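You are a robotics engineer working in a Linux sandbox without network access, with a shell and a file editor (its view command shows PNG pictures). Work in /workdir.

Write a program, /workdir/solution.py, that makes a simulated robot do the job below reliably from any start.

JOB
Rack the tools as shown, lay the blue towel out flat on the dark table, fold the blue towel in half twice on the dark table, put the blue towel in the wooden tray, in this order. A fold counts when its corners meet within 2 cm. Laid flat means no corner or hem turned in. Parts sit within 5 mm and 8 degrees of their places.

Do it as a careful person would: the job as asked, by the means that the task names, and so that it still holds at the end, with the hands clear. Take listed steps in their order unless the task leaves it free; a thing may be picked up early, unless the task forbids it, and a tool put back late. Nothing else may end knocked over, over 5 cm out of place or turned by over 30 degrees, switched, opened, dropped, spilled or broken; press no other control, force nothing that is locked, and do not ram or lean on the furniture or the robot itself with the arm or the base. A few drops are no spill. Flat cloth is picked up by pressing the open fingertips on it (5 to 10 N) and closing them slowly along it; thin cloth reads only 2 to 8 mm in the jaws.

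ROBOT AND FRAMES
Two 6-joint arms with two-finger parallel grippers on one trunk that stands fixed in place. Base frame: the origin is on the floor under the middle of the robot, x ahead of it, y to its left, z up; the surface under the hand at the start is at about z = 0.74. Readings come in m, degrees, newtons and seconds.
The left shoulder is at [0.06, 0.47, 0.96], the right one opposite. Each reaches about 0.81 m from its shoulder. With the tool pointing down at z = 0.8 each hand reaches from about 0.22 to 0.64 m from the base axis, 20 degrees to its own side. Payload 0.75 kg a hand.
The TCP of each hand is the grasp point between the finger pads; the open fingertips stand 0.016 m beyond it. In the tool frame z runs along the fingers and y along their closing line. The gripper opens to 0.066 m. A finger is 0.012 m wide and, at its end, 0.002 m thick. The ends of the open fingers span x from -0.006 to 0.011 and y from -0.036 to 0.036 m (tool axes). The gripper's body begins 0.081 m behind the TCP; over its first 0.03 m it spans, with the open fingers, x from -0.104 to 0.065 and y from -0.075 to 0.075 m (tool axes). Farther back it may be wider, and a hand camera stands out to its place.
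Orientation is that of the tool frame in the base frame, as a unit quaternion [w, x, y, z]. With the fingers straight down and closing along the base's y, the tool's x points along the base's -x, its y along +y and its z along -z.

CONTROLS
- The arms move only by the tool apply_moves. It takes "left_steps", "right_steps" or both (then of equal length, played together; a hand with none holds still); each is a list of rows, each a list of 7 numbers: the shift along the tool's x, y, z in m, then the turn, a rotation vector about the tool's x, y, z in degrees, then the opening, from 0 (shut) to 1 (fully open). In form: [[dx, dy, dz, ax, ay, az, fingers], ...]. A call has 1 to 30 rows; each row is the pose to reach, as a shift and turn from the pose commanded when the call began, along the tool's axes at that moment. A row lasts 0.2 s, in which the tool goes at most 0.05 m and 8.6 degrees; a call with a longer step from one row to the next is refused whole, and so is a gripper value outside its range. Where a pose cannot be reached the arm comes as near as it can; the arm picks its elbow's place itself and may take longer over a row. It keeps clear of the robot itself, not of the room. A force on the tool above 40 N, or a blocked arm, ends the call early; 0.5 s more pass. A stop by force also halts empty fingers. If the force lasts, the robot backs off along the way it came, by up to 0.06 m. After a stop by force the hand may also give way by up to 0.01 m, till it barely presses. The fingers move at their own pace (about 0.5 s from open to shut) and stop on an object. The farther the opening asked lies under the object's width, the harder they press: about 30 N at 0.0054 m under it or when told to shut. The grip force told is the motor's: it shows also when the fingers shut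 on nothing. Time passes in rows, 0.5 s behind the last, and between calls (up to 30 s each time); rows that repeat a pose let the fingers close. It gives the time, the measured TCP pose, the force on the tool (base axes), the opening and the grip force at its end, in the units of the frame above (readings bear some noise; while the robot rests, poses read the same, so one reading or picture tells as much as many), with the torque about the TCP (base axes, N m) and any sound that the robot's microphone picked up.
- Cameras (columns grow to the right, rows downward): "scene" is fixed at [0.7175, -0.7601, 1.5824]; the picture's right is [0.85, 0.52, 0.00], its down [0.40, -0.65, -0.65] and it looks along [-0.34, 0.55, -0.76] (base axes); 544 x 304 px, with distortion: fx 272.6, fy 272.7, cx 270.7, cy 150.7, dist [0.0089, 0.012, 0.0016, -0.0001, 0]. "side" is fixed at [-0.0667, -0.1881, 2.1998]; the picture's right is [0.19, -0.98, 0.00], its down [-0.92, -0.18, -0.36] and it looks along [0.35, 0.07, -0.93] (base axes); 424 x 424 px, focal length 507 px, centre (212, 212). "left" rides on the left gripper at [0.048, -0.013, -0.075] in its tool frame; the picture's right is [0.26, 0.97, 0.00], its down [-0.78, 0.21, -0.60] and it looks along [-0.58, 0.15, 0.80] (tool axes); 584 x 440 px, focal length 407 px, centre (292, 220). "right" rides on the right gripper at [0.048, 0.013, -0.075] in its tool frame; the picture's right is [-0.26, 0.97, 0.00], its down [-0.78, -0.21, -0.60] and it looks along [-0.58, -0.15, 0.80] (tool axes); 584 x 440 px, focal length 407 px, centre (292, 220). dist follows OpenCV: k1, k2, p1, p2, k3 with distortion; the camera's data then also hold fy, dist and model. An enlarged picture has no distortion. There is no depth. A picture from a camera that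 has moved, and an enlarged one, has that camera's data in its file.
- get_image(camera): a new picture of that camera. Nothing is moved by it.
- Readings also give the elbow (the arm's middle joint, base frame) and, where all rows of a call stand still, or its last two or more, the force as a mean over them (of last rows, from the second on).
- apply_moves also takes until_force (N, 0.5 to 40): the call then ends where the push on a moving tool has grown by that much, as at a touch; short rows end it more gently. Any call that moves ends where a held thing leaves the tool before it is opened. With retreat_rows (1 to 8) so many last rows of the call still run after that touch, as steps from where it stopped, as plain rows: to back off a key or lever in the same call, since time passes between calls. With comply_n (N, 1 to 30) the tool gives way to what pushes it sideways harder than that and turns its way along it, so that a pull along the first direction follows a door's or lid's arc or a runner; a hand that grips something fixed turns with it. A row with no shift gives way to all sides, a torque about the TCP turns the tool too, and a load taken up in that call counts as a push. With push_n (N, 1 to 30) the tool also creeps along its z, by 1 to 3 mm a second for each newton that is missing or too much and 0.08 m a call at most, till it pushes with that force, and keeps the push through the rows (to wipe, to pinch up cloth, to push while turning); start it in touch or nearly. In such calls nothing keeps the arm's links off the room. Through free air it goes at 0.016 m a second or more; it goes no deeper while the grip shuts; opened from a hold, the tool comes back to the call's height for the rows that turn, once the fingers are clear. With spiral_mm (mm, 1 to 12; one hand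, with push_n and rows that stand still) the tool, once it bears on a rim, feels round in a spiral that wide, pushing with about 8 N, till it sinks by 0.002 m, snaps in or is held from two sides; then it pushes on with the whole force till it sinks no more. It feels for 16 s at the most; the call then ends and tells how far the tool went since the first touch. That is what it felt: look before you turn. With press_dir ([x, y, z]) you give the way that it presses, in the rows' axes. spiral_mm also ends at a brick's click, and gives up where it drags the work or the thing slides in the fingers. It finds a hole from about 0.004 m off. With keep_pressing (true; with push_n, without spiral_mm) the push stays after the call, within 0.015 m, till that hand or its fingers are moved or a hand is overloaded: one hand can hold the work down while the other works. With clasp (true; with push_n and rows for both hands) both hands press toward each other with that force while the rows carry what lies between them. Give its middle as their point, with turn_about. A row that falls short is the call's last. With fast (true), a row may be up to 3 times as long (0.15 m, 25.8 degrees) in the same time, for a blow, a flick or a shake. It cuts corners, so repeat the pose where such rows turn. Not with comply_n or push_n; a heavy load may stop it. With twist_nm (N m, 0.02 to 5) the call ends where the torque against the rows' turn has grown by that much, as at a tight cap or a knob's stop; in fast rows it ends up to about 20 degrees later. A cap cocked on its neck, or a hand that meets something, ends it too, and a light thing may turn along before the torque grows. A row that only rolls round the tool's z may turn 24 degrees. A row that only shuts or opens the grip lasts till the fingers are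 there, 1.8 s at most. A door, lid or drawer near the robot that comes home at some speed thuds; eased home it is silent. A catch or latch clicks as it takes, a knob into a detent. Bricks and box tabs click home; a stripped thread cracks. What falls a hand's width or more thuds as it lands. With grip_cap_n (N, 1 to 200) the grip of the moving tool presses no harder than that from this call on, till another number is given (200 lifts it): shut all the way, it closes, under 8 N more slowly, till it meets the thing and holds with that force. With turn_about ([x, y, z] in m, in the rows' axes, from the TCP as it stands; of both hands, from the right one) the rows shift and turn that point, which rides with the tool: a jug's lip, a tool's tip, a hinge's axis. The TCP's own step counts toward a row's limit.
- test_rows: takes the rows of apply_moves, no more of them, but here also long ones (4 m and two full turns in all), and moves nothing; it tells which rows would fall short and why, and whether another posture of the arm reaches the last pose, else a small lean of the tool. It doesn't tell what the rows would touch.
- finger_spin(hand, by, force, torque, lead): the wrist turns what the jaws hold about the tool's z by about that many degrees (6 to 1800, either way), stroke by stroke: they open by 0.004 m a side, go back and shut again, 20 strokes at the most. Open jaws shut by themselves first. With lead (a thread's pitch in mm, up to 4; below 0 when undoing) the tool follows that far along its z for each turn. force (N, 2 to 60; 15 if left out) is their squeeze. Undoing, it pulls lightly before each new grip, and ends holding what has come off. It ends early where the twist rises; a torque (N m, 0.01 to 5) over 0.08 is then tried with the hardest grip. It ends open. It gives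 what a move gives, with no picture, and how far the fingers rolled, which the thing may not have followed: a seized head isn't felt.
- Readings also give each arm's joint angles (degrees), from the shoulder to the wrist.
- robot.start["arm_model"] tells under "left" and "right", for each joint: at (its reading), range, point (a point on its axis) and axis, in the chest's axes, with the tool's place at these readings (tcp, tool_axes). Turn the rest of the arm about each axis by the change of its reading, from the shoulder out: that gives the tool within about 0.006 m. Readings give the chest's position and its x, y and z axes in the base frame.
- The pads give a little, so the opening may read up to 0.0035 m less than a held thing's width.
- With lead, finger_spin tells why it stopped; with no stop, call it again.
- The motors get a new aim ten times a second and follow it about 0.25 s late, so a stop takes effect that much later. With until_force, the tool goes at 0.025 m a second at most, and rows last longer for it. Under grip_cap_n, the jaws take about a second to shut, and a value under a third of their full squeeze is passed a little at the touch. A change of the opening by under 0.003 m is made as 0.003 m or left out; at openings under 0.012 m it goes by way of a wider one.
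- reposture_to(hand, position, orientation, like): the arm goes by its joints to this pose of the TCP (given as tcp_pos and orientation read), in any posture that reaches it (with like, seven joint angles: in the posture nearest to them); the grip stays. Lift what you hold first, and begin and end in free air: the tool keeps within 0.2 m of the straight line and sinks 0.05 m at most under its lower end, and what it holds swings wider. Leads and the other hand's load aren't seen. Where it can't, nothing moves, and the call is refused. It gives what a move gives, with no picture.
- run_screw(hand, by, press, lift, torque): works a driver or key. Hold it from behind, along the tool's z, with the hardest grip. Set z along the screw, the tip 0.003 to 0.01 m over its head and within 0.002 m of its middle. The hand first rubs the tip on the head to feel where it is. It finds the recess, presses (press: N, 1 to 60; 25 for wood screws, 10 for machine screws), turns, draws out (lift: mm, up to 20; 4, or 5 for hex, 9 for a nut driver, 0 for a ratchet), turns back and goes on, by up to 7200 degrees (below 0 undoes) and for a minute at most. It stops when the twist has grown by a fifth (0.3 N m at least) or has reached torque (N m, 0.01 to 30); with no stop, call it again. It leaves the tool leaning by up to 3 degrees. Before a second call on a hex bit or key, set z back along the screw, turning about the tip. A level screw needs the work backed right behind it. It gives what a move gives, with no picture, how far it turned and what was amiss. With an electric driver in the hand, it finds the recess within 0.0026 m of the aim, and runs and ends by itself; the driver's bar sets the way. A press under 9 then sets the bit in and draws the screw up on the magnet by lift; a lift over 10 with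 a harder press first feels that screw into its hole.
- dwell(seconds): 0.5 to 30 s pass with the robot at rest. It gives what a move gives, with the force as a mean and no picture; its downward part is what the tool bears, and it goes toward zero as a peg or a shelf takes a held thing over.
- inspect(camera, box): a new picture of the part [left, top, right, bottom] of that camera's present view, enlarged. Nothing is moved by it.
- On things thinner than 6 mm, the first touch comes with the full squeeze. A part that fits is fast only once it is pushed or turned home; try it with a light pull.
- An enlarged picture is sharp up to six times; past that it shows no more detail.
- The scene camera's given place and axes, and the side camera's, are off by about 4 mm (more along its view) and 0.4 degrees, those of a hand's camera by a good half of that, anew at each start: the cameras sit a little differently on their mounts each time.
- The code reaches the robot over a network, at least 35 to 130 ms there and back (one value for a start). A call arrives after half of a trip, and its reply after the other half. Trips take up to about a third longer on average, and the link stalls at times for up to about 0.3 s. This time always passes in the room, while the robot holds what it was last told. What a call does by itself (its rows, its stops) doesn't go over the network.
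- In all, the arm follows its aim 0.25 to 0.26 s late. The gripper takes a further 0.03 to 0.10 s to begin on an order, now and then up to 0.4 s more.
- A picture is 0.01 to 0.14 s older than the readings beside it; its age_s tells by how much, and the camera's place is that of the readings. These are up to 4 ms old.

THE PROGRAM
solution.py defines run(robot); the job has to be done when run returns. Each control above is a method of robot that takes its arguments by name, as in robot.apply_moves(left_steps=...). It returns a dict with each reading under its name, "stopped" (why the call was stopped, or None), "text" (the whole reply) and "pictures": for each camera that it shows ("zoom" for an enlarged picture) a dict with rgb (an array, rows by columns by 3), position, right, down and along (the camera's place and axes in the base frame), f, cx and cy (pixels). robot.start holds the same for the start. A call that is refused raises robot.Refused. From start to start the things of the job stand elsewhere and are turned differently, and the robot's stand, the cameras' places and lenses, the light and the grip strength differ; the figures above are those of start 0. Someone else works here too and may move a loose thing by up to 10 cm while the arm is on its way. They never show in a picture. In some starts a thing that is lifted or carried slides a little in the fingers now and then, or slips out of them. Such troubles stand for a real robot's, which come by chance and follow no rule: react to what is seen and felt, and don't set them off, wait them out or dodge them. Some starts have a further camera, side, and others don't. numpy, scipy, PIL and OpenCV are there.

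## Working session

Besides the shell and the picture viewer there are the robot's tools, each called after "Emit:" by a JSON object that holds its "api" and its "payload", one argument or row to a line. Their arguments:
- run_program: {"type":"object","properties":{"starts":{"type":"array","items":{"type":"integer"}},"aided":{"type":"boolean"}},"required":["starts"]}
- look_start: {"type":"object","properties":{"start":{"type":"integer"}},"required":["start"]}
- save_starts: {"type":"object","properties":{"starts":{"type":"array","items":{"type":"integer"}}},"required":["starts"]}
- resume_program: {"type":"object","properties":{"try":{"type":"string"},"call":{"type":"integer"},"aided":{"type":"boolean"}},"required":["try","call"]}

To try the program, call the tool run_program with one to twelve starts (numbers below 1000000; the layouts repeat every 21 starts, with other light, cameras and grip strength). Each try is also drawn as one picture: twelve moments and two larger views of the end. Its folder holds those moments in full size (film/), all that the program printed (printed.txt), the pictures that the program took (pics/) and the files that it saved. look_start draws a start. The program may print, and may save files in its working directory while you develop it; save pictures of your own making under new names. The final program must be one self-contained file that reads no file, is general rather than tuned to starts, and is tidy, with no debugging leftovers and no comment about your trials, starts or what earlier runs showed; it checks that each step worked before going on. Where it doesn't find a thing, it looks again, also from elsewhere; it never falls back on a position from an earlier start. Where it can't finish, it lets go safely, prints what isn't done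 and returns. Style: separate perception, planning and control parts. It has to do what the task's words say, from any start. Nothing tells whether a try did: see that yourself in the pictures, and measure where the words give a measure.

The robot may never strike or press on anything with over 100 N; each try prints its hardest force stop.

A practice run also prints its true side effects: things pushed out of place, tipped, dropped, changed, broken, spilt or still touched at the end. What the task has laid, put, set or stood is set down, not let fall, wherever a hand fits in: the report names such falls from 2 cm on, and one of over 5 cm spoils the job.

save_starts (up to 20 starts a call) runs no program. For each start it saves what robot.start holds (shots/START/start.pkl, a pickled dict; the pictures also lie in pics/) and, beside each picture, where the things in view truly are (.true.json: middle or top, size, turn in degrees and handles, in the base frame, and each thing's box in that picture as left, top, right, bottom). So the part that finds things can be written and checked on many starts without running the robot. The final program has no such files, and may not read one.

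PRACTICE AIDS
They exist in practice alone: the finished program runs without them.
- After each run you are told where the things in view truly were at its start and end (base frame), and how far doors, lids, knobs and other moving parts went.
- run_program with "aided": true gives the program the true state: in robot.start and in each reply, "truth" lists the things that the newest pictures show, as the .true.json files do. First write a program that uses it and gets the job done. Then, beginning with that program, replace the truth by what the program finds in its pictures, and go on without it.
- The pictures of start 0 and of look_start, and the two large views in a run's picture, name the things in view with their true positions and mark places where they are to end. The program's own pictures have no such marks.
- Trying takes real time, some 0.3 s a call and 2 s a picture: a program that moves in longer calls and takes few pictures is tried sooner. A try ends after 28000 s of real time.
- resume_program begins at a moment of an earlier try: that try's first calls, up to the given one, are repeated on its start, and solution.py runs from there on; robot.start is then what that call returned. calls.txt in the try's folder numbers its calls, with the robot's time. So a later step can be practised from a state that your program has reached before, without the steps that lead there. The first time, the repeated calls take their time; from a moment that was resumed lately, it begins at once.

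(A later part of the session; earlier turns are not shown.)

```bash
cd /workdir && cat src/r_towel.py src/h_towel_plan.py
```

```text
# ======================================================================================
# Control: the towel
# ======================================================================================

class TowelWork:
    """Spreads, folds and puts away the towel."""

    def __init__(self, body, place):
        self.body, self.arms, self.planners, self.room = body, body.arms, body.planners, body.room
        self.place = place
        self.follow = {}

    def holds(self, hand):
        return self.arms[hand].grip == 0 and self.arms[hand].width > 0.001

    def parking(self, hand):
        model = self.body.models[hand]
        place = np.array([0.36, SIDE[hand] * 0.34, 1.06])
        return model.inverse(Pose(place, attitude(model.heading(place), 10.0)))

    def view_from_above(self, hand, place, distance, avoid=()):
        spot = at_height(place, TABLE_Z)
        goal = self.planners[hand].viewpoint(spot, distance, 10.0, avoid=avoid)
        if goal is None:
            return None
        self.body.travel({hand: goal}, hold=2, grips={hand: MAX_OPENING})
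        return self.body.look(hand)

    def map_towel(self, hands=HANDS, least=2):
        """Look at the towel from above till its whole outline is seen."""
        views, target = [], self.place
        for _ in range(5):
            hand = min(hands, key=lambda h: length(target - self.body.models[h].shoulder[:2]) + 0.1 * sum(v.model.hand == h for v in views))
            if OTHER[hand] in hands and length(self.arms[OTHER[hand]].pose.p[:2] - target) < 0.25:
                self.body.travel({OTHER[hand]: self.parking(OTHER[hand])})
            view = self.view_from_above(hand, target, 0.40, [v.pose.p for v in views])
            if view is None:
                break
            views.append(view)
            towel = TowelMap(views)
            if not towel.found:
                continue
            self.place, unseen = towel.centre, towel.unseen_rim()
            if len(unseen) < 10 and len(views) >= least:
                break
            target = towel.centre if len(unseen) < 10 else (towel.centre + unseen[np.argmax(length(unseen - towel.centre))]) / 2
        return TowelMap(views)

    def work_fingers(self, hands, openings, force=None):
        """Take the fingers through these openings; each hand goes along so that its inner finger stays where it is."""
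        t = (openings - self.arms[next(iter(hands))].grip) / (openings[-1] - self.arms[next(iter(hands))].grip)
        quiver = np.outer(np.arange(len(t)) % 2, np.eye(6)[5]) * 0.6
        rows = {}
        for hand in hands:
            arm = self.arms[hand]
            shift = self.follow[hand] * (arm.grip - openings[-1]) / PINCH_OPENING * unit(arm.aim.R[:2, 1])
            rows[hand] = resampled(arm.model.straight(arm.command, Pose(arm.aim.p + at_height(shift, 0.0), arm.aim.R)), t)
            rows[hand] += quiver * (self.follow[hand] == 0)
        self.body.play(rows, dict.fromkeys(hands, openings), **(self.body.pushing(hands, force) if force else {}))

    def pinch(self, pinches):
        """Press the open fingertips on the cloth and close them slowly along it."""
        targets = {hand: self.body.models[hand].forward(pinch.posture) for hand, pinch in pinches.items()}
        above = {hand: self.body.models[hand].inverse(raised(t, 0.075)) for hand, t in targets.items()}
        self.body.travel(above, hold=1, grips=dict.fromkeys(pinches, MAX_OPENING), gap=0.02)
        for hand in pinches: self.body.look(hand)  #DEV
        for height in (0.03, 0.01, -0.001):
            self.body.settle({hand: raised(t, height) for hand, t in targets.items()}, grips=dict.fromkeys(pinches, PINCH_OPENING))
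        self.body.press(pinches, 8.0, 4)
        for hand in pinches: show(self.body, hand, 'pressed %s' % (self.arms[hand].pose.p - targets[hand].p))  #DEV
        self.follow.update({hand: pinch.follow @ unit(targets[hand].R[:2, 1]) for hand, pinch in pinches.items()})
        self.work_fingers(pinches, np.append(np.linspace(PINCH_OPENING, 0.012, 6)[1:], [0.0] * 4), 8.0)
        for hand in pinches: show(self.body, hand, 'pinched')  #DEV
        return all(self.holds(hand) for hand in pinches)

    def pinch_at(self, places, **how):
        """Pinch with each hand at its (place, inward way). Returns whether all of them hold the cloth."""
        found = {hand: plan_pinch(self.planners[hand], *place, other=None if self.holds(OTHER[hand]) else False, **how)
                 for hand, place in places.items()}
        return None not in found.values() and self.pinch({hand: plan[1] for hand, plan in found.items()})

    def pinch_corners(self, corners, **how):
        return self.pinch_at({hand: (c.place + GRIP_DEPTH * c.inward, c.inward) for hand, c in corners.items()}, **how)

    def lower(self, hands, height, shift=np.zeros(2), floor=CLOTH_Z):
        """Bring the fingertips down to this height over the floor."""
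        self.body.settle({hand: tool_at(at_height(self.arms[hand].fingertip[:2] + shift, floor + height), self.arms[hand].pose.R) for hand in hands})

    def let_go(self, hands, smooth=True, floor=CLOTH_Z):
        """Open the fingers and draw them up. Opened while they press, they pull their pleat smooth again."""
        if smooth:
            self.lower(hands, -0.001, floor=floor)
            self.body.press(hands, 5.0, 3)
            self.work_fingers(hands, np.append(np.linspace(0.012, PINCH_OPENING, 5), PINCH_OPENING), 5.0)
        else:
            self.body.set_grips(dict.fromkeys(hands, 0.025))
        self.body.lift(hands, 0.10)

    def yaws(self, turned=0.0):
        return {hand: yaw_of(arm.aim.R) + turned for hand, arm in self.arms.items()}

    def pick_heap(self, towel):
        """Pinch an outer tip of the heap with the right hand."""
        rim = towel.outline[::6]
        share, inward, _ = towel.around(rim)
        found = plan_pinch(self.planners["right"], rim + 0.04 * inward, inward, 12.0 * share, other=False)
        if found is None:
            raise Trouble("the towel is out of reach")
        self.body.travel({"left": self.parking("left")})
        return self.pinch({"right": found[1]})

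    def hang_and_draw(self, tip, way):
        """Let the towel hang from the right hand, then draw it onto the table so that its lowest tip trails."""
        arm, none = self.arms["right"], np.zeros(2)
        shoulder, here = arm.model.shoulder[:2], arm.fingertip[:2]
        entry = tip - way * (tip[0] - BEFORE_TABLE) / way[0]
        yaws = {"right": bearing(way) + 90.0 * np.sign(self.follow["right"])}
        self.carry(shoulder + unit(here - shoulder) * min(length(here - shoulder), 0.58), 1.20, none, {"right": self.yaws()["right"]}, 0.2)
        note('hang', corners(self.body.robot) if self.body.look('scene') else 0, arm.fingertip)  #DEV
        if WIPE_DRAW:
            stations = ((entry, 1.19), (entry, 1.04), (tip + 0.06 * way, 1.04), (tip + 0.38 * way, 0.775))
        else:
            stations = ((tip - 0.09 * way, 1.19), (tip - 0.08 * way, 1.15), (tip + 0.04 * way, 1.08), (tip + 0.38 * way, 0.775))
        if not all(self.carry(place, z, none, yaws) for place, z in stations):
            return False
        self.lower(["right"], 0.006, 0.015 * way)
        return True

    def trailing_corner(self, tip, way):
        """The far end of the towel that the right hand has drawn out, as the left hand's camera shows it."""
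        views, target = [], tip + 0.03 * way
        for _ in range(3):
            views.append(self.view_from_above("left", target, 0.30, [v.pose.p for v in views]))
            if views[-1] is None:
                return None
            towel = TowelMap(views)
            if not towel.found:
                target = target + 0.08 * way
                continue
            target = towel.outline[np.argmax(length(towel.outline - self.arms["right"].fingertip[:2]))]
            tip = towel.tip_near(target, 0.02)
            if tip is not None:
                return towel.corner(tip)
        return None

    def carry(self, middle, z, apart, yaws, speed=0.15, hold=0, upright=False):
        """Bring the hands either side of the middle, so far apart from right to left; their distance changes evenly."""
        goals = {hand: plan_hold(self.planners[hand], at_height(middle + SIDE[hand] * apart / 2, z), yaw, 10.0, upright) for hand, yaw in yaws.items()}
        if len(goals) == 1:
            return self.body.glide(goals, speed, hold) and all(self.holds(hand) for hand in goals)
        t = np.linspace(0.0, 1.0, PATH_POINTS)[:, None]
        ends = [[self.body.models[hand].forward(q[hand]) for hand in HANDS] for q in ({h: arm.command for h, arm in self.arms.items()}, goals)]
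        (left, right), (new_left, new_right) = [[pose.p + pose.R @ FINGERTIP for pose in poses] for poses in ends]
        centre = (1 - t) * (left + right) / 2 + t * (new_left + new_right) / 2
        span = unit((1 - t) * (left - right) + t * (new_left - new_right)) * ((1 - t) * length(left - right) + t * length(apart))
        paths = {}
        for hand, goal in goals.items():
            model, start = self.body.models[hand], self.arms[hand].command
            reach = model.forward(model.glide(start, goal)).R @ FINGERTIP
            paths[hand] = model.glide(start, goal, centre + SIDE[hand] * span / 2 - reach)
        return self.body.follow(paths, speed, hold) and all(self.holds(hand) for hand in goals)

    def lay(self, yaws, end, way, drop, apart=np.zeros(2), run_in=0.06, floor=CLOTH_Z, wipe=False):
        """Let the cloth hang by its drop, then draw it down along the way so that the hands stop about the end.

        Returns whether they still hold it.
        """
        hands = sorted(yaws)
        tips = np.array([self.arms[hand].fingertip[:2] for hand in hands])
        start = end - (drop + run_in) * way
        stations = [(start, drop + 0.06, apart), (start + 0.2 * run_in * way, drop + 0.005, apart), (end - drop * way, drop - 0.02, apart)]
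        if wipe:
            start, abreast = end - way * (end[0] - BEFORE_TABLE) / way[0], np.array([0.0, length(apart)])
            height = min(drop - 0.05, length(end - start) - 0.11)
            stations = [(start, drop + 0.08, abreast), (start, height, abreast), (end - (height + 0.025) * way, height, apart)]
        self.body.lift(hands, 0.04)
        held = self.carry(tips.mean(0), floor + drop + 0.09, unit(tips[0] - tips[-1]) * min(length(tips[0] - tips[-1]), length(apart)),
                          {hand: self.yaws()[hand] for hand in hands}, 0.18)
        for n, (middle, height, span) in enumerate(stations):
            held = held and self.carry(middle, floor + height, span, yaws, 0.12 if n else 0.15, hold=0 if n else 3)
            if n == 0: note('hung', corners(self.body.robot) if self.body.look('scene') else 0, [self.arms[h].fingertip for h in hands])  #DEV
        if not (held and self.carry(end - 0.02 * way, floor + 0.025, apart, yaws, 0.10, upright=True)):
            note('LOST')  #DEV
            return False
        self.lower(hands, 0.007, 0.02 * way, floor)
        note('laid', corners(self.body.robot) if self.body.look('scene') else 0, [self.arms[h].fingertip for h in hands])  #DEV
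        return True

    def hold_two_points(self, towel):
        """Draw the towel out by tip after tip till a true corner trails, and take that with the left hand as well."""
        tip, way = plan_lane(self.planners, self.room)
        note('lane', tip, way)  #DEV
        if not self.pick_heap(towel):
            return None
        for left in range(3, -1, -1):
            corner = self.trailing_corner(tip, way) if self.hang_and_draw(tip, way) else None
            if corner is None:
                return None
            reach = length(corner.place - self.arms["right"].fingertip[:2])
            note('tip', corner, reach, corners(self.body.robot))  #DEV
            if (reach > 0.31 and corner.flaw < 1.3) or not left:
                return corner if self.pinch_corners({"left": corner}, later_turn=wrap(-90.0 - bearing(corner.inward))) else None
            self.let_go(["right"], smooth=False)
            self.body.travel({"left": self.parking("left")})
            if not self.pinch_corners({"right": corner}):
                return None

    def wing_corner(self, expected):
        """The true corner near this place whose long edge runs to the left hand."""
        views, held = [], self.arms["left"].fingertip[:2]
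        for _ in range(2):
            views.append(self.view_from_above("right", expected, 0.30, [v.pose.p for v in views]))
            towel = views[-1] and TowelMap(views)
            if not (towel and towel.found):
                return None
            note('wing', towel.corners(), expected, corners(self.body.robot))  #DEV
            for corner in sorted(towel.corners(), key=lambda c: c.flaw):
                if corner.flaw < 1.6 and length(corner.place - held) > 0.26 and corner.long_edge @ unit(held - corner.place) > 0.85:
                    return corner
        return None

    def open_out(self, towel, centre, way):
        """Lay the towel doubled between two far points, take both ends of a long edge and lay it again from those."""
        corner = self.hold_two_points(towel)
        if corner is None:
            return
        sideways = across(way)
        handed = np.sign(across(corner.inward) @ corner.long_edge)
        trailing = handed * way  # the wing with the long edge falls on this side, on top of the other
        line = (self.arms["right"].fingertip - self.arms["left"].fingertip)[:2]
        slant = np.clip(handed * wrap(bearing(corner.long_edge) - bearing(line)), 10.0, 45.0)
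        yaws = self.yaws()
        edge_yaw = yaws["left"] + wrap(bearing(-sideways) - bearing(corner.long_edge))
        yaws = {"left": edge_yaw + handed * slant, "right": bearing(sideways) - 90.0 * np.sign(self.follow["right"])}
        span = min(length(line) + 0.012, TOWEL_DIAGONAL - 2 * GRIP_DEPTH)
        if not self.lay(yaws, centre - 0.09 * trailing, -trailing, 0.21, span * sideways, wipe=handed < 0):
            return
        self.let_go(["right"], smooth=False)
        wing = self.wing_corner(self.arms["left"].fingertip[:2] + 0.32 * direction(bearing(-sideways) + handed * slant))
        turned = wing and wrap(bearing(sideways) - bearing(wing.long_edge))
        if wing and self.pinch_corners({"right": wing}, later_turn=turned):
            self.lay_flat({"left": edge_yaw, "right": self.yaws(turned)["right"]}, centre, trailing, TOWEL_LONG)

    def lay_flat(self, yaws, centre, way, hem):
        """Lay the towel down from the two hands that hold this length of a long edge."""
        drop = np.hypot(TOWEL_SHORT - GRIP_INSET, TOWEL_LONG - hem)
        apart = (hem - 2 * GRIP_INSET) * across(way) * np.sign(way[0])
        if self.lay(yaws, centre + (drop - TOWEL_SHORT / 2) * way, way, drop, apart, wipe=way[0] > 0):
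            self.let_go(HANDS)

    def lay_again(self, towel, centre, way):
        """Take the best open stretch of a long edge by its ends, and lay the towel down from it with the same face up.

        Returns False if there is no such stretch within reach.
        """
        hems = [hem for hem in towel.hems() if hem.length > 0.19]
        note('hems', hems)  #DEV
        for hem in sorted(hems, key=lambda h: 0.02 * sum(end.flaw for end in h.ends) - min(h.length, TOWEL_LONG)):
            ends = dict(zip(HANDS, sorted(hem.ends, key=lambda end: -end.place @ across(way))))
            turns = {hand: wrap(bearing(-SIDE[hand] * across(way)) - bearing(end.long_edge)) for hand, end in ends.items()}
            found = {hand: plan_pinch(self.planners[hand], end.place + GRIP_DEPTH * end.inward, end.inward, later_turn=turns[hand], other=False)
                     for hand, end in ends.items()}
            if None in found.values() or self.planners["left"].clearance(found["left"][1].posture, other=found["right"][1].posture, touch_table=True) < 0.003:
                continue
            if self.pinch({hand: plan[1] for hand, plan in found.items()}):
                forward = np.sign(across(ends["left"].long_edge) @ -ends["left"].inward)
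                self.lay_flat({hand: self.yaws(turns[hand])[hand] for hand in HANDS}, centre, forward * way, min(hem.length, TOWEL_LONG))
            return True
        return False

    def drop_all(self, centre):
        """Set down on the table whatever the hands still hold, and open them."""
        for hand in HANDS:
            arm = self.arms[hand]
            if self.holds(hand) and arm.fingertip[2] > TABLE_Z + 0.05:
                place, yaws = centre + [0.05, 0.1 * SIDE[hand]], {hand: self.yaws()[hand]}
                self.body.travel({OTHER[hand]: self.parking(OTHER[hand])})
                for z in (max(arm.fingertip[2], 1.0), TABLE_Z + 0.04):
                    self.carry(place, z, np.zeros(2), yaws)
            if arm.grip == 0:
                self.let_go([hand], smooth=False)

    def spread(self):
        """Work the towel till it lies flat, and return its map."""
        centre, way = plan_spot(self.planners, self.room)
        note('spot', centre, way)  #DEV
        for _ in range(8):
            towel = self.map_towel()
            box = towel.rectangle()
            misfit = towel.misfit((TOWEL_LONG, TOWEL_SHORT))
            note('MAP area %.3f misfit %.4f' % (towel.area / TOWEL_LONG / TOWEL_SHORT, misfit), box.size, corners(self.body.robot))  #DEV
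            if misfit < 0.012:
                return towel
            if towel.area < 0.5 * TOWEL_LONG * TOWEL_SHORT or not self.lay_again(towel, centre, way):
                self.open_out(towel, centre, way)
            self.drop_all(centre)
            self.place = centre
        raise Trouble("the towel does not come to lie flat")

    def fold_lengthwise(self, towel, centre, way):
        """Lift the flat towel along its middle line and lay the two halves on each other."""
        box = towel.rectangle()
        along = box.axes[0] * np.sign(box.axes[0] @ across(way))
        span = box.size[0] - 0.04
        if self.pinch_at({hand: (box.centre + SIDE[hand] * span / 2 * along, across(along)) for hand in HANDS}, slack=0.0, centred=True):
            yaws = self.yaws(wrap(bearing(across(way)) - bearing(along)))
            self.lay(yaws, centre - 0.01 * way, way, TOWEL_SHORT / 2 - PINCH_OPENING / 2, span * across(way), 0.04)
            self.let_go(HANDS, smooth=False)

    def fold_crosswise(self, towel):
        """Lift the strip by its middle and lay the two halves on each other, the fold to the right."""
        box = towel.rectangle()
        way = -box.axes[0] * np.sign(box.axes[0][1])
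        hand = "left" if box.centre[1] > 0.03 else "right"
        self.body.travel({OTHER[hand]: self.parking(OTHER[hand])})
        if self.pinch_at({hand: (box.centre, way)}, slack=0.0, centred=True):
            self.lay({hand: self.yaws()[hand]}, box.centre + 0.08 * way, way, TOWEL_LONG / 2 - PINCH_OPENING / 2, run_in=0.04)
            self.let_go([hand], smooth=False)

    def into_tray(self, towel, tray):
        """Take the folded towel by its last fold and lay it in the tray."""
        box = towel.rectangle()
        outward = -box.axes[0] * np.sign(box.axes[0][1])
        way = -tray.axes[0] * np.sign(tray.axes[0][1])
        self.body.travel({"left": self.parking("left")})
        if self.pinch_at({"right": (box.centre + (box.size[0] / 2 - 0.032) * outward, -outward)}, slack=5.0):
            drop = TOWEL_LONG / 2 - 0.032
            yaws = {"right": self.yaws(wrap(bearing(way) - bearing(outward)))["right"]}
            self.lay(yaws, tray.centre + (drop - TOWEL_LONG / 4) * way, way, drop, run_in=0.02, floor=TABLE_Z + 0.010)
            self.let_go(["right"], floor=TABLE_Z + 0.010)


# ======================================================================================
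# Planning: where and how to work the towel
# ======================================================================================

PINCH_OPENING = 0.04
GRIP_DEPTH = 0.05  # from a corner's tip to the inner finger
GRIP_INSET = GRIP_DEPTH * np.sqrt(0.5)
BEFORE_TABLE = TABLE_FRONT - 0.04  # cloth that hangs here is wiped straight by the table's edge as it is drawn on

# A posture on the cloth, and how far the hand goes along as the fingers close.
Pinch = namedtuple("Pinch", "posture follow")


def beyond_reach(planner, places, reach):
    return np.maximum(length(places - planner.model.shoulder[:2]) - reach, 0.0)


def plan_lane(planners, room):
    """A free strip along which the right hand can draw out the towel: where its tip is to end, and the direction."""
    x, y, angle = options(np.arange(0.33, 0.44, 0.01), np.arange(-0.12, 0.20, 0.01), np.arange(-60.0, -19.0, 5.0))
    tip, way = np.stack([x, y], -1), direction(angle)
    entry = tip - way * ((x - BEFORE_TABLE) / way[:, 0])[:, None]
    strip = entry[:, None] + np.linspace(0.0, 1.0, 14)[:, None] * (tip + 0.39 * way - entry)[:, None]
    cost = np.maximum(0.10 - room.distance(at_height(strip, TABLE_Z), ["base plate"]), 0.0).max(-1)
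    cost += 2.0 * (beyond_reach(planners["right"], entry, 0.70) + beyond_reach(planners["right"], strip[:, -1], 0.66)
                   + beyond_reach(planners["left"], tip + 0.06 * way, 0.58))
    best = np.argmin(cost + 0.01 * np.abs(angle + 45.0) / 20 + 0.05 * length(tip - [0.36, 0.04]))
    return tip[best], way[best]


def plan_spot(planners, room):
    """Middle of the place for the flat towel, and the way from its near to its far long edge."""
    x, y, angle = options(np.arange(0.39, 0.52, 0.005), np.arange(-0.22, 0.16, 0.01), np.arange(-30.0, 31.0, 5.0))
    centre, way = np.stack([x, y], -1), direction(angle)
    u, v = options(np.linspace(-0.75, 0.75, 7) * TOWEL_SHORT, np.linspace(-0.5, 0.5, 7) * TOWEL_LONG)
    sheet = centre[:, None] + u[:, None] * way[:, None] + v[:, None] * across(way)[:, None]
    cost = np.maximum(0.06 - room.distance(at_height(sheet, TABLE_Z), ["base plate"]), 0.0).max(-1)
    cost += np.maximum(0.08 - room.distance(at_height(sheet, 0.85), ["base plate"]), 0.0).max(-1)
    cost += 2.0 * np.maximum(TABLE_FRONT + 0.035 - sheet[:, u > -0.6 * TOWEL_SHORT, 0], 0.0).max(-1)
    for hand in HANDS:
        cost += beyond_reach(planners[hand], sheet[:, (v * SIDE[hand] > 0.4 * TOWEL_LONG) & (u < 0.6 * TOWEL_SHORT)], 0.62).max(-1)
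    best = np.argmin(cost + 0.01 * np.abs(angle) / 30 + 0.02 * length(centre - [0.42, -0.04]))
    return centre[best], way[best]


def plan_pinch(planner, places, inward, cost=0.0, slack=25.0, centred=False, later_turn=0.0, z=CLOTH_Z, **how):
    """The best of the places for a pinch that closes about along the inward way: (index, Pinch) or None.

    The inner finger stays at the place while the other comes to it; if centred, both meet there.
    """
    places, inward = np.atleast_2d(places), np.atleast_2d(inward)
    index, flip, off, tilt = options(np.arange(len(places)), (-90.0, 90.0), np.linspace(-slack, slack, 11), np.arange(0.0, 43.0, 6.0))
    closing = bearing(inward)[index] + off
    follow = direction(closing) * (0.0 if centred else PINCH_OPENING / 2)
    poses = tool_at(at_height(places[index] - follow, z), attitude(closing + flip, tilt))
    roll = wrap(closing + flip - planner.model.heading(places[index]))
    cost = (np.broadcast_to(cost, len(places))[index] + np.abs(off) / 20 + tilt / 30 + np.abs(roll) / 200
            + np.maximum(np.maximum(np.abs(roll), np.abs(roll + later_turn)) - 110.0, 0.0) / 20)
    cost += 10.0 * (planner.usable(Pose(poses.p + at_height(follow, 0.0), poses.R))[1] < 0)
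    found = planner.choose(poses, cost, gap=0.006, opening=PINCH_OPENING, touch_table=True, **how)
    return found and (index[found[0]], Pinch(found[1], follow[found[0]]))


def plan_hold(planner, place, yaw, slack=20.0, upright=False):
    """A posture with the fingertips at the place and about this yaw; if upright, both are at the same height."""
    off, aside, angle = options(np.linspace(-slack, slack, 5), (-40.0, -20.0, 0.0, 20.0, 40.0), np.arange(0.0, 100.0, 6.0))
    toward = yaw + off + 180.0 * (aside > 0) if upright else planner.model.heading(place) + aside
    poses = tool_at(place, tipped(yaw + off, toward, angle))
    found = planner.choose(poses, np.abs(off) / 15 + np.abs(aside) / 60 + angle / 25, gap=0.005, touch_table=True, other=False)
    if found is not None:
        return found[1]
    if upright or slack < 60.0:
        return plan_hold(planner, place, yaw, slack if upright else 60.0)
    raise Trouble("the %s arm cannot hold the towel there" % planner.arm.hand)
```

```bash
cd /workdir && cat exp/dev.py exp/dev2.py exp/dev3.py exp/cl5.py tools/o.sh tools/build.sh
```

```text
import pickle, time, os, sys, traceback
np.set_printoptions(precision=4,suppress=True,linewidth=200)
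class Spy:
    def __init__(s,robot):
        s.r=robot;s.start=robot.start;s.Refused=robot.Refused;s.truth={};s.body=None
        if robot.start.get('t',1)>0:
            z=pickle.load(open('/workdir/cal/start%s.pkl'%hashlib_key(robot),'rb')) if os.path.exists('/workdir/cal/start%s.pkl'%hashlib_key(robot)) else pickle.load(open('/workdir/shots/%s/start.pkl'%hashlib_key(robot),'rb'))
            s.start={**z,**robot.start,'pictures':z['pictures'],'arm_model':z['arm_model']}
        elif int(hashlib_key(robot))>39: pickle.dump(dict(robot.start),open('/workdir/cal/start%s.pkl'%hashlib_key(robot),'wb'))
        s.f=open('log.stream','wb');s.n=0;s.t=robot.start.get('t',0);s.rec('start',{},s.start,0)
    def rec(s,name,k,r,w):
        d=dict(r);d['pictures']={c:{a:(cv2.imencode('.png',v)[1] if a=='rgb' else v) for a,v in p.items()} for c,p in r.get('pictures',{}).items()};d['wall']=w
        if s.body: d['errors']={h:m.errors.copy() for h,m in s.body.models.items()}
        for t in r.get('truth') or []: s.truth[t['name']+('T' if 'top' in t else '')]=t
        s.t=r.get('t',s.t)
        pickle.dump((name,k,d),s.f);s.f.flush()
    def __getattr__(s,name):
        def f(**k):
            if s.t>globals().get('TMAX',1e9): raise SystemExit('time cap')
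            t=time.time();r=getattr(s.r,name)(**k);s.n+=1;s.rec(name,k,r,time.time()-t)
            ex={a:b for a,b in r.items() if not a.startswith(('left_','right_','chest','truth','text','pictures','taken')) and 'joints allow' not in a and a!='t' and b}
            if ex: note('   !',ex)
            return r
        return f
_F=None;SPY=None
def note(*a):
    global _F
    if _F is None: _F=open('o.txt','w')
    print(f'[{SPY.n} {SPY.t:.0f}s]' if SPY else '',*a,file=_F,flush=True)
def show(b,h,tag=''):
    a=b.arms[h];note(tag,h,'pos',(a.pose.p*1e3).round(1),'lag',((a.pose.p-a.aim.p)*1e3).round(1),'F',a.force.round(1),'w',a.width,b.reply[h+'_finger_force'])
def run(robot):
    global SPY
    SPY=Spy(robot);t=time.time();c=time.process_time()
    try: main(SPY)
    except SystemExit as e: note(e)
    except BaseException: note(traceback.format_exc());print(traceback.format_exc()[-200:])
    print('wall %.0f cpu %.0f'%(time.time()-t,time.process_time()-c))
def boot(robot):
    b=Body(robot);robot.body=b;cv2.setNumThreads(1)
    f='/workdir/cal/%s.pkl'%hashlib_key(robot)
    if robot.start['t']>0:
        for h,e in pickle.load(open(f,'rb')).items(): b.models[h].errors=e
        for h in HANDS:
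            b.arms[h].command_known=False
            if b.arms[h].width<.015: b.arms[h].grip=0
        return b,None
    if os.path.exists(f) and not globals().get('SURVEY_ALWAYS'):
        for h,e in pickle.load(open(f,'rb')).items(): b.models[h].errors=e
        return b,None
    views,m=survey(b);note('matches',m,*[b.models[h].errors.round(3) for h in HANDS])
    pickle.dump({h:b.models[h].errors for h in HANDS},open(f,'wb'))
    return b,views
def hashlib_key(robot): return os.path.basename(os.getcwd()).split('start')[1].split('_')[0]
def true_room(b,robot):
    import sys;sys.path.insert(0,'/workdir/tools');from lay import things
    T=things(int(hashlib_key(robot))%21);T.update(things(int(hashlib_key(robot))%21+21) if int(hashlib_key(robot))%21<19 else {})
    for n,t in T.items():
        if 'size' in t and 'centre' in t:
            s=t['size'];b.room.solids[n]=[Solid(t['centre'],t['foot_top_z'][1],(0,0),0,s[0]/2) if s[0]==s[1] else Solid(t['centre'],t['foot_top_z'][1],(s[0]/2,s[1]/2),t['yaw'])]
    return T
def corners(robot): return ' '.join(str(c) for c in (np.array(robot.truth['blue towel']['own_corners'])*1000).round().astype(int))+' open %s'%robot.truth['blue towel']['lies_open'] if 'blue towel' in robot.truth else ''
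def tc(robot,k=None):
    c=np.array(robot.truth['blue towel']['own_corners']);return c if k is None else c[k]
def snap(b,h,tag=''):
    b.look(h);note(tag,'w %.4f'%b.arms[h].width,'F',b.arms[h].force.round(0),'tip',(b.arms[h].fingertip*1e3).round(0),corners(b.robot))
def ramp(b,grips,step=.005,hold=0):
    n=max(int(np.ceil(max(abs(b.arms[h].grip-g) for h,g in grips.items())/step)),1)
    qv=np.outer(np.arange(n+hold)%2,np.eye(6)[5])*0.8
    b.play({h:b.arms[h].command+qv for h in grips},{h:np.append(np.linspace(b.arms[h].grip,g,n+1)[1:],[g]*hold) for h,g in grips.items()})
def down(b,h,place,closing,opening,depth=-.005,slack=10):
    f=plan_pinch(b.planners[h],place,direction(closing),slack=slack,centred=True,other=False);t=b.models[h].forward(f[1].posture)
    b.travel({h:b.models[h].inverse(raised(t,.06))},hold=1,grips={h:opening},gap=.015)
    for z in (.025,.008,depth): b.settle({h:raised(t,z)})
    return t
def move(b,h,d,speed=.06,**k):
    a=b.arms[h].aim;b.shift({h:Pose(a.p+np.array(d),a.R)},speed,1,**k)
def variant():
    import fcntl
    with open('/workdir/exp/counter','r+') as f:
        fcntl.flock(f,fcntl.LOCK_EX);n=int(f.read() or 0);f.seek(0);f.write(str(n+1));f.truncate()
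    note('variant',n);print('variant',n);return n
TMAX=300;WIPE_DRAW=True
def main(robot):
    global WIPE_DRAW
    b,_=boot(robot);T=true_room(b,robot);W=TowelWork(b,np.array(T['blue towel']['centre'][:2]));WIPE_DRAW=int(hashlib_key(robot))//21%2==0
    m=W.spread();centre,way=plan_spot(b.planners,b.room)
    def mp():
        m=W.map_towel();r=m.rectangle();note('MAP misfit %.4f'%m.misfit(r.size),r.size,corners(robot));return m
    W.fold_lengthwise(m,centre,way);m=mp()
    W.fold_crosswise(m);m=mp()
    t=T['wooden tray'];W.into_tray(m,Rectangle(np.array(t['centre'][:2]),turn(2,t['yaw'])[:2,:2].T,0));W.place=np.array(t['centre'][:2]);mp()
#!/bin/bash
for r in "$@"; do echo "== $r"; grep -v -E "pressed|matches${X:+|$X}" /workdir/runs/$r/o.txt | sed -E 's/array\(//g; s/np.float[0-9]+//g; s/ +/ /g; s/([0-9]\.[0-9]{3})[0-9]+/\1/g; s/ pos \[[^]]*\] lag \[[^]]*\]//; s/(place|inward|long_edge|flaw)=//g; s/Corner//g; s/\[ /[/g; s/[()]//g; s/0\.([0-9])/.\1/g' | cut -c1-${W:-170}; done
#!/bin/bash
cd /workdir; (echo 'import os;os.environ["OMP_NUM_THREADS"]=os.environ["OPENBLAS_NUM_THREADS"]="1"'; cat src/*.py exp/dev.py exp/dev2.py exp/dev3.py "$@") > solution.py; python3 -m py_compile solution.py
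python3 tools/lint.py solution.py; echo -n 0 > exp/counter
```

```bash
cd /workdir && cat src/e_towel_sight.py src/b_views.py
```

```text
# ======================================================================================
# Perception: the towel
# ======================================================================================

TOWEL_LONG, TOWEL_SHORT = 0.36, 0.26
TOWEL_DIAGONAL = float(np.hypot(TOWEL_LONG, TOWEL_SHORT))
CLOTH_Z = TABLE_Z + 0.002


def disc(radius):
    return cv2.getStructuringElement(cv2.MORPH_ELLIPSE, (2 * int(round(radius)) + 1,) * 2)


def largest_part(mask):
    labels, count = ndimage.label(mask)
    return labels == 1 + np.argmax(np.bincount(labels.ravel())[1:]) if count else mask > 0


def warmth(view):
    """Logarithm of red over blue at each pixel."""
    rgb = cv2.GaussianBlur(view.rgb.astype(np.float32), (0, 0), 0.6) + 8.0
    return np.log(rgb[..., 0] / rgb[..., 2])


def blue_part(view):
    rgb = cv2.GaussianBlur(view.rgb.astype(np.float32), (0, 0), 1.0)
    blue = (warmth(view) < -0.1) & (rgb[..., 2] > rgb[..., 1]) & (rgb[..., 2] > 35)
    return cv2.morphologyEx(blue.astype(np.uint8), cv2.MORPH_OPEN, disc(1))


def cloth_part(view, distance):
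    """Pixels of the towel where it lies about so far off against the table, and how white each pixel is (0 to 1)."""
    per_metre = view.K[0, 0] / distance
    blue, warm = blue_part(view), warmth(view)
    body = cv2.morphologyEx(blue, cv2.MORPH_CLOSE, disc(0.008 * per_metre))
    near = cv2.dilate(body, disc(0.010 * per_metre))
    stripes = (cv2.erode(body - blue, disc(1)) & view.clear) > 0
    ground = ((cv2.dilate(near, disc(0.015 * per_metre)) - near) & view.clear) > 0
    if stripes.sum() < 20 or ground.sum() < 20:
        return body, np.zeros_like(warm)
    white = np.median(warm[stripes])
    pale = warm < (white + np.median(warm[ground])) / 2
    darkest = cv2.erode(cv2.GaussianBlur(warm, (0, 0), 1.0), disc(0.009 * per_metre))
    return (cv2.morphologyEx(body | (near & pale), cv2.MORPH_OPEN, disc(1)),
            np.clip((warm - darkest) / np.maximum(white - darkest, 0.08), 0.0, 1.0))


Tip = namedtuple("Tip", "place inward angle")
Corner = namedtuple("Corner", "place inward long_edge flaw")
Hem = namedtuple("Hem", "ends length")
Rectangle = namedtuple("Rectangle", "centre axes size")


class TowelMap:
    """The towel's outline on the table, from one or more views."""

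    def __init__(self, views, z=CLOTH_Z, chart=Chart((0.20, -0.90), (1.0, 0.55), 0.0015)):
        self.views, self.chart = views, chart
        votes, weights = np.zeros((2,) + chart.shape, np.float32)
        self.whiteness, best = np.zeros((2,) + chart.shape, np.float32)
        places = chart.places()
        for view in views:
            height = view.pose.p[2] - z
            weight = view.coverage(chart, z, 0.5) * (height ** 2 / (height ** 2 + length(places - view.pose.p[:2]) ** 2)) ** 4
            cloth, whiteness = cloth_part(view, 1.15 * height)
            votes += weight * view.flatten(cloth * 255, chart, z) / 255.0
            self.whiteness[weight > best] = view.flatten(whiteness, chart, z)[weight > best]
            best = np.maximum(best, weight)
            weights += weight
        self.seen = weights > 0
        self.mask = ndimage.binary_fill_holes(largest_part(votes > 0.55 * weights))
        self.area = self.mask.sum() * chart.step ** 2
        self.found = self.area > 0.001
        if self.found:
            contour = max(cv2.findContours(self.mask.astype(np.uint8), cv2.RETR_EXTERNAL, cv2.CHAIN_APPROX_NONE)[0], key=len)
            self.outline = chart.place(contour[:, 0, ::-1])
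            self.centre = places[self.mask].mean(0)

    def unseen_rim(self):
        """Places next to the outline that no view shows."""
        rim = cv2.dilate(self.mask.astype(np.uint8), disc(5)) > 0
        return self.chart.place(np.argwhere(rim & ~self.seen))

    def around(self, places, radius=0.03):
        """Within the radius of each place: the share of cloth, the way toward it and the share that is seen."""
        offsets = (np.argwhere(disc(8)) - 8) * radius / 8
        spots = np.asarray(places)[..., None, :] + offsets
        cloth = self.chart.sample(self.mask, spots)
        return cloth.mean(-1), unit(cloth @ offsets), self.chart.sample(self.seen, spots).mean(-1)

    def tips(self):
        """The pointed places of the outline that are in full view, sharpest first."""
        share, inward, seen = self.around(self.outline)
        share = ndimage.gaussian_filter1d(share, 1.5, mode="wrap")
        peaks = (share == ndimage.minimum_filter1d(share, int(0.04 / self.chart.step), mode="wrap")) & (share < 0.42) & (seen > 0.8)
        return sorted((Tip(self.outline[i], inward[i], 360.0 * share[i]) for i in np.flatnonzero(peaks)), key=lambda c: c.angle)

    def tip_near(self, place, reach):
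        return min((c for c in self.tips() if length(c.place - place) < reach), key=lambda c: length(c.place - place), default=None)

    def stripes_near(self, place):
        """The direction of the stripes on the cloth round this place."""
        chart = Chart.around(place, 0.045, 0.001)
        inside = cv2.erode((self.chart.sample(self.mask, chart.places()) > 0.9).astype(np.uint8), disc(3))
        total = 0j
        for view in self.views:
            shade = cv2.GaussianBlur(view.flatten(warmth(view), chart, CLOTH_Z), (0, 0), 1.0)
            slope = np.gradient(shade, axis=0) + 1j * np.gradient(shade, axis=1)
            total += (slope ** 2)[(inside & cv2.erode(view.coverage(chart).astype(np.uint8), disc(3))) > 0].sum()
        return across(direction(np.degrees(np.angle(total)) / 2))

    def corner(self, tip):
        """The tip as a corner of the towel. Its flaw is under 1 if it looks like a true one that lies flat."""
        first = np.argmin(length(self.outline - tip.place))
        middles, edges, crooked = [], [], []
        for step in (1, -1):
            run = self.outline[(first + step * np.arange(45)) % len(self.outline)]
            run = run[np.abs(length(run - tip.place) - 0.029) < 0.021]
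            if len(run) < 5:
                return Corner(tip.place, tip.inward, across(tip.inward), np.inf)
            middles.append(run.mean(0))
            edge = np.linalg.svd(run - middles[-1])[2][0]
            edges.append(edge * np.sign(edge @ (middles[-1] - tip.place)))
            crooked.append(np.std(run @ across(edge)))
        normals = across(np.array(edges))
        meeting = np.linalg.lstsq(normals, (normals * middles).sum(1), rcond=None)[0]
        stripes = self.stripes_near(tip.place + 0.035 * tip.inward)
        skew = np.abs(normals @ stripes)
        flaws = (abs(edges[0] @ edges[1]) / 0.3, skew.min() / 0.25, length(meeting - tip.place) / 0.008, max(crooked) / 0.0018)
        return Corner(meeting if flaws[2] < 1 else tip.place, unit(edges[0] + edges[1]), edges[np.argmin(skew)], max(flaws))

    def corners(self):
        return [self.corner(tip) for tip in self.tips()]

    def hems(self):
        """The stretches of the outline where a long edge lies open: a stripe runs along it at a set depth."""
        rim = ndimage.gaussian_filter1d(self.outline, 2.0, axis=0, mode="wrap")
        along = unit(np.roll(rim, -5, 0) - np.roll(rim, 5, 0))
        inward = across(along) * np.sign(self.chart.sample(self.mask, rim + 0.006 * across(along)).mean() - 0.5)
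        depths = np.arange(0.001, 0.028, 0.001)
        white = self.chart.sample(self.whiteness, rim[:, None] + depths[:, None] * inward[:, None]) > 0.5
        deepest = (white * depths).max(1)
        corners, hems = [c for c in self.corners() if c.flaw < 1.3], []
        for low, high in ((0.0015, 0.008), (0.0095, 0.018)):
            good = ndimage.median_filter((deepest > low) & (deepest < high), 25, mode="wrap")
            order = np.roll(np.arange(len(rim)), -np.argmin(good))
            for (part,) in ndimage.find_objects(ndimage.label(good[order])[0]):
                run = order[part]
                if len(run) < 60:
                    continue
                ends = []
                for piece in (run[:24], run[:-25:-1]):
                    edge = unit(rim[piece[-1]] - rim[piece[6]])
                    rough = Corner(rim[piece[0]], unit(edge + unit(inward[piece[6:]].mean(0))), edge, 2.0)
                    ends.append(next((c for c in corners if length(c.place - rough.place) < 0.035 and c.long_edge @ edge > 0.9), rough))
                line = np.concatenate([[ends[0].place], rim[run[20:-20:10]], [ends[1].place]])
                hems.append(Hem(ends, length(np.diff(line, axis=0)).sum()))
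        return hems

    def gaps(self, places):
        """How far these places are from the outline."""
        return length(np.asarray(places)[..., None, :] - self.outline).min(-1)

    def misfit(self, size):
        """How far the outline is from being a rectangle of this size, the longer side first."""
        box = self.rectangle()
        t = np.linspace(-0.5, 0.5, 21)
        rim = np.concatenate([np.stack(pair, -1) for end in (-0.5, 0.5) for pair in ((t, 0 * t + end), (0 * t + end, t))])
        return max(np.abs(box.size - size).max(), self.gaps(box.centre + (rim * box.size) @ box.axes).max())

    def rectangle(self):
        """The smallest rectangle round the outline; its first axis is the longer one."""
        centre, size, angle = cv2.minAreaRect(self.outline.astype(np.float32))
        if size[0] < size[1]:
            size, angle = size[::-1], angle + 90.0
        return Rectangle(np.array(centre), turn(2, angle)[:2, :2].T, np.array(size))


# ======================================================================================
# Perception: views and calibration
# ======================================================================================

# One open finger's outline: (x, y, z) in the tool frame, y counted outward from its pad.
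FINGER_SHAPE = np.array([[x, y, z] for z, xs, ys in ((0.017, (-0.007, 0.007), (0.0, 0.003)),
                                                     (-0.020, (-0.019, 0.019), (0.0, 0.013)),
                                                     (-0.050, (-0.029, 0.029), (0.0, 0.020)))
                         for x in xs for y in ys])


class Chart:
    """A level grid over the table; rows run along x and columns along y."""

    def __init__(self, low, high, step):
        self.low, self.step = np.array(low[:2], float), step
        self.shape = tuple(int(n) + 1 for n in np.round((np.array(high[:2]) - self.low) / step))

    @classmethod
    def around(cls, centre, radius, step):
        return cls(np.asarray(centre)[:2] - radius, np.asarray(centre)[:2] + radius, step)

    def place(self, cells):
        return self.low + np.asarray(cells, float) * self.step

    def cell(self, xy):
        return (np.asarray(xy)[..., :2] - self.low) / self.step

    def places(self):
        return self.place(np.moveaxis(np.indices(self.shape), 0, -1))

    def sample(self, image, xy, outside=0.0):
        cells = np.moveaxis(self.cell(xy), -1, 0)
        return ndimage.map_coordinates(image.astype(np.float32), cells, order=1, cval=outside)


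class View:
    """One picture with its camera. A hand camera's pose follows the calibration of its arm."""

    def __init__(self, picture, model=None, opening=MAX_OPENING):
        self.rgb = np.ascontiguousarray(picture["rgb"], np.uint8)
        self.K = np.array([[picture["f"], 0.0, picture["cx"] - 0.5],
                           [0.0, picture.get("fy", picture["f"]), picture["cy"] - 0.5], [0.0, 0.0, 1.0]])
        if "dist" in picture:
            self.rgb = cv2.undistort(self.rgb, self.K, np.array(picture["dist"], float))
        self.size = self.rgb.shape[1::-1]
        self.model, self.pose = model, camera_pose(picture)
        self.clear = np.ones(self.rgb.shape[:2], np.uint8)
        if model is not None:
            self.joints = model.camera_joints(self.pose)
            self.update()
            self._hide_fingers(opening)

    def update(self):
        self.pose = self.model.true_camera(self.joints)
        self.tool = self.model.forward(self.joints + self.model.errors[:6])

    def _hide_fingers(self, opening):
        for side in (-1.0, 1.0):
            shape = (FINGER_SHAPE + [0.0, opening / 2, 0.0]) * [1.0, side, 1.0]
            self.hide(self.tool.p + shape @ self.tool.R.T, 8)

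    def hide(self, points, margin=0):
        """Mark the outline of these points as blocked."""
        pixels, depth = self.project(points)
        if (depth > 0.005).sum() >= 3:
            hull = cv2.convexHull(np.clip(pixels[depth > 0.005], -5000, 5000).astype(np.int32))
            cv2.fillPoly(self.clear, [hull], 0)
            cv2.polylines(self.clear, [hull], True, 0, 2 * margin + 1)

    def hide_balls(self, centres, radii):
        pixels, depth = self.project(centres)
        for pixel, distance, radius in zip(pixels, depth, radii):
            if distance > radius and np.abs(pixel).max() < 5000:
                cv2.circle(self.clear, tuple(int(n) for n in pixel), int(self.K[0, 0] * (1.2 * radius + 0.005) / distance), 0, -1)

    def project(self, points):
        c = (np.asarray(points) - self.pose.p) @ self.pose.R @ self.K.T
        return c[..., :2] / np.maximum(c[..., 2:], 1e-6), c[..., 2]

    def rays(self, pixels):
        """Directions in the camera's own axes, scaled to unit depth."""
        return at_height(pixels, 1.0) @ np.linalg.inv(self.K).T

    def on_level(self, pixels, z):
        d = self.rays(pixels) @ self.pose.R.T
        return self.pose.p + d * ((z - self.pose.p[2]) / d[..., 2])[..., None]

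    def sample(self, image, pixels):
        """Values of a picture-sized array at these pixels; zero outside."""
        flat = np.asarray(pixels, np.float32).reshape(-1, 2)
        count = len(flat)
        grid = np.concatenate([flat, np.zeros((-count % 1024, 2), np.float32)]).reshape(-1, 1024, 2)
        values = cv2.remap(image, np.clip(grid, -9, 9999), None, cv2.INTER_LINEAR)
        return values.reshape((-1,) + image.shape[2:])[:count].reshape(np.shape(pixels)[:-1] + image.shape[2:])

    def sees(self, points):
        pixels, depth = self.project(points)
        return (self.sample(self.clear, pixels) > 0) & (depth > 0.01)

    def homography(self, chart, z):
        plane = np.array([[0.0, chart.step, chart.low[0]], [chart.step, 0.0, chart.low[1]], [0.0, 0.0, z]])
        return self.K @ self.pose.R.T @ (plane - np.outer(self.pose.p, UP))

    def flatten(self, image, chart, z=TABLE_Z):
        """A picture-sized array as it would lie on the chart at this height."""
        return cv2.warpPerspective(image, self.homography(chart, z), chart.shape[::-1],
                                   flags=cv2.INTER_LINEAR | cv2.WARP_INVERSE_MAP)

    def steep_part(self, sine):
        """Mask of the clear pixels that look down at least this steeply."""
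        rays = self.rays(np.moveaxis(np.indices(self.clear.shape)[::-1], 0, -1).astype(np.float32))
        return self.clear * (unit(rays) @ self.pose.R[2] < -sine)

    def coverage(self, chart, z=TABLE_Z, sine=0.25):
        """Which cells of the chart the view shows."""
        ahead = (at_height(chart.places(), z) - self.pose.p) @ self.pose.R[:, 2] > 0
        return (self.flatten(self.steep_part(sine) * 255, chart, z) > 250) & ahead


def masked_blur(image, mask, sigma):
    weight = mask.astype(np.float32)
    total = cv2.GaussianBlur(weight, (0, 0), sigma) + 1e-4
    if image.ndim == 3:
        weight, total = weight[..., None], total[..., None]
    return cv2.GaussianBlur(image * weight, (0, 0), sigma) / total


def grain_map(view, chart):
    """The table's grain on the chart with even contrast, and the mask of where it is seen."""
    rgb = view.rgb.astype(np.float32)
    wood = (rgb[..., 0] > 1.08 * rgb[..., 2]).astype(np.uint8) * 255
    mask = view.coverage(chart, sine=0.45) & (view.flatten(wood, chart) > 128)
    mask = cv2.erode(mask.astype(np.uint8), np.ones((3, 3), np.uint8))
    shade = view.flatten(cv2.GaussianBlur(np.log(rgb[..., 1:].mean(2) + 10), (0, 0), 0.6), chart)
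    grain = np.clip(masked_blur(shade, mask, 0.8) - masked_blur(shade, mask, 4.0), -0.08, 0.08)
    grain *= mask / np.sqrt(masked_blur(grain * grain, mask, 8.0) + 1e-5)
    return grain.astype(np.float16), mask


def match_grain(first, second, search, half=13):
    """Cells (column, row) of the same spots of grain in two maps, or None if they do not agree."""
    both = cv2.erode(first[1] & second[1], np.ones((2 * half - 5,) * 2, np.uint8))
    border = half + search + 1
    cells = np.argwhere(both[border:-border:12, border:-border:12]) * 12 + border
    pairs = []
    for r, c in cells[np.random.default_rng(0).permutation(len(cells))[:60]]:
        patch = first[0][r - half:r + half + 1, c - half:c + half + 1].astype(np.float32)
        area = second[0][r - border + 1:r + border, c - border + 1:c + border].astype(np.float32)
        _, peak, _, (x, y) = cv2.minMaxLoc(cv2.matchTemplate(area, patch, cv2.TM_CCORR) / patch.size)
        if peak < 0.3 or not (0 < x < 2 * search and 0 < y < 2 * search):
            continue
        s = cv2.matchTemplate(area[y - 1:y + 2 * half + 2, x - 1:x + 2 * half + 2], patch, cv2.TM_CCOEFF_NORMED)
        mixed = (s[2, 2] + s[0, 0] - s[0, 2] - s[2, 0]) / 4
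        curvature = np.array([[s[1, 2] - 2 * s[1, 1] + s[1, 0], mixed], [mixed, s[2, 1] - 2 * s[1, 1] + s[0, 1]]])
        if s[1, 1] < 0.5 or np.linalg.eigvalsh(curvature).max() > -0.01:
            continue
        rest = -np.linalg.solve(curvature, [(s[1, 2] - s[1, 0]) / 2, (s[2, 1] - s[0, 1]) / 2])
        if np.abs(rest).max() <= 1:
            pairs.append([(c, r), (c + x - search + rest[0], r + y - search + rest[1])])
    if len(pairs) < 9:
        return None
    pairs = np.array(pairs, float)
    _, agree = cv2.findHomography(pairs[:, 0], pairs[:, 1], cv2.RANSAC, 1.2)
    return pairs[agree[:, 0] > 0] if agree is not None and agree.sum() >= 9 else None


def calibrate(models, views):
    """Fit both arms' errors so that all hand views agree on the table's grain.

    Returns the number of agreeing matches for each hand.
    """
    chart = Chart((0.19, -0.80), (1.05, 0.80), 0.00125)
    spread = np.tile([4.0] * 6 + [0.002] * 3 + [0.25] * 3, 2)
    of_hand = [np.array([v.model.hand == hand for v in views]) for hand in HANDS]
    joints = np.array([v.joints for v in views])
    counts = {hand: 0 for hand in HANDS}
    for search, scales in ((56, (30.0, 10.0, 3.0, 1.0)), (16, (3.0, 1.0, 0.5)), (4, (0.5, 0.4))):
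        maps = [grain_map(v, chart) for v in views]
        owners, rays = [], []
        for i in range(len(views)):
            for j in range(i):
                overlap = (maps[i][1][::8, ::8] & maps[j][1][::8, ::8]).sum()
                pairs = match_grain(maps[i], maps[j], search) if overlap > 80 else None
                if pairs is not None:
                    spots = at_height(chart.place(pairs[..., ::-1]), TABLE_Z)
                    rays.append(np.stack([views[k].rays(views[k].project(spots[:, n])[0])
                                          for n, k in enumerate((i, j))], 1))
                    owners += [(i, j)] * len(pairs)
        if not owners:
            break
        owners, rays = np.array(owners), np.concatenate(rays)

        def residuals(x):
            places, axes = np.zeros((len(views), 3)), np.zeros((len(views), 3, 3))
            for hand, mine, errors in zip(HANDS, of_hand, x.reshape(2, 12)):
                places[mine], axes[mine] = models[hand].true_camera(joints[mine], errors)
            d = np.einsum("nkij,nkj->nki", axes[owners], rays)
            depth = (TABLE_Z - places[owners, 2]) / d[..., 2]
            spots = places[owners, :2] + d[..., :2] * depth[..., None]
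            misses = (spots[:, 0] - spots[:, 1]) * (views[0].K[0, 0] / depth.mean(1))[:, None]
            return np.concatenate([misses.ravel(), 2.0 * x / spread])

        x = np.concatenate([models[hand].errors for hand in HANDS])
        for scale in scales:
            x = gauss_newton(residuals, x, spread * 1e-3, 3, scale, 2 * len(owners))
        agree = length(residuals(x)[:2 * len(owners)].reshape(-1, 2)) < 1.0
        for hand, mine, errors in zip(HANDS, of_hand, x.reshape(2, 12)):
            models[hand].errors = errors
            counts[hand] = int((agree & mine[owners].all(1)).sum())
        for view in views:
            view.update()
    return counts
```

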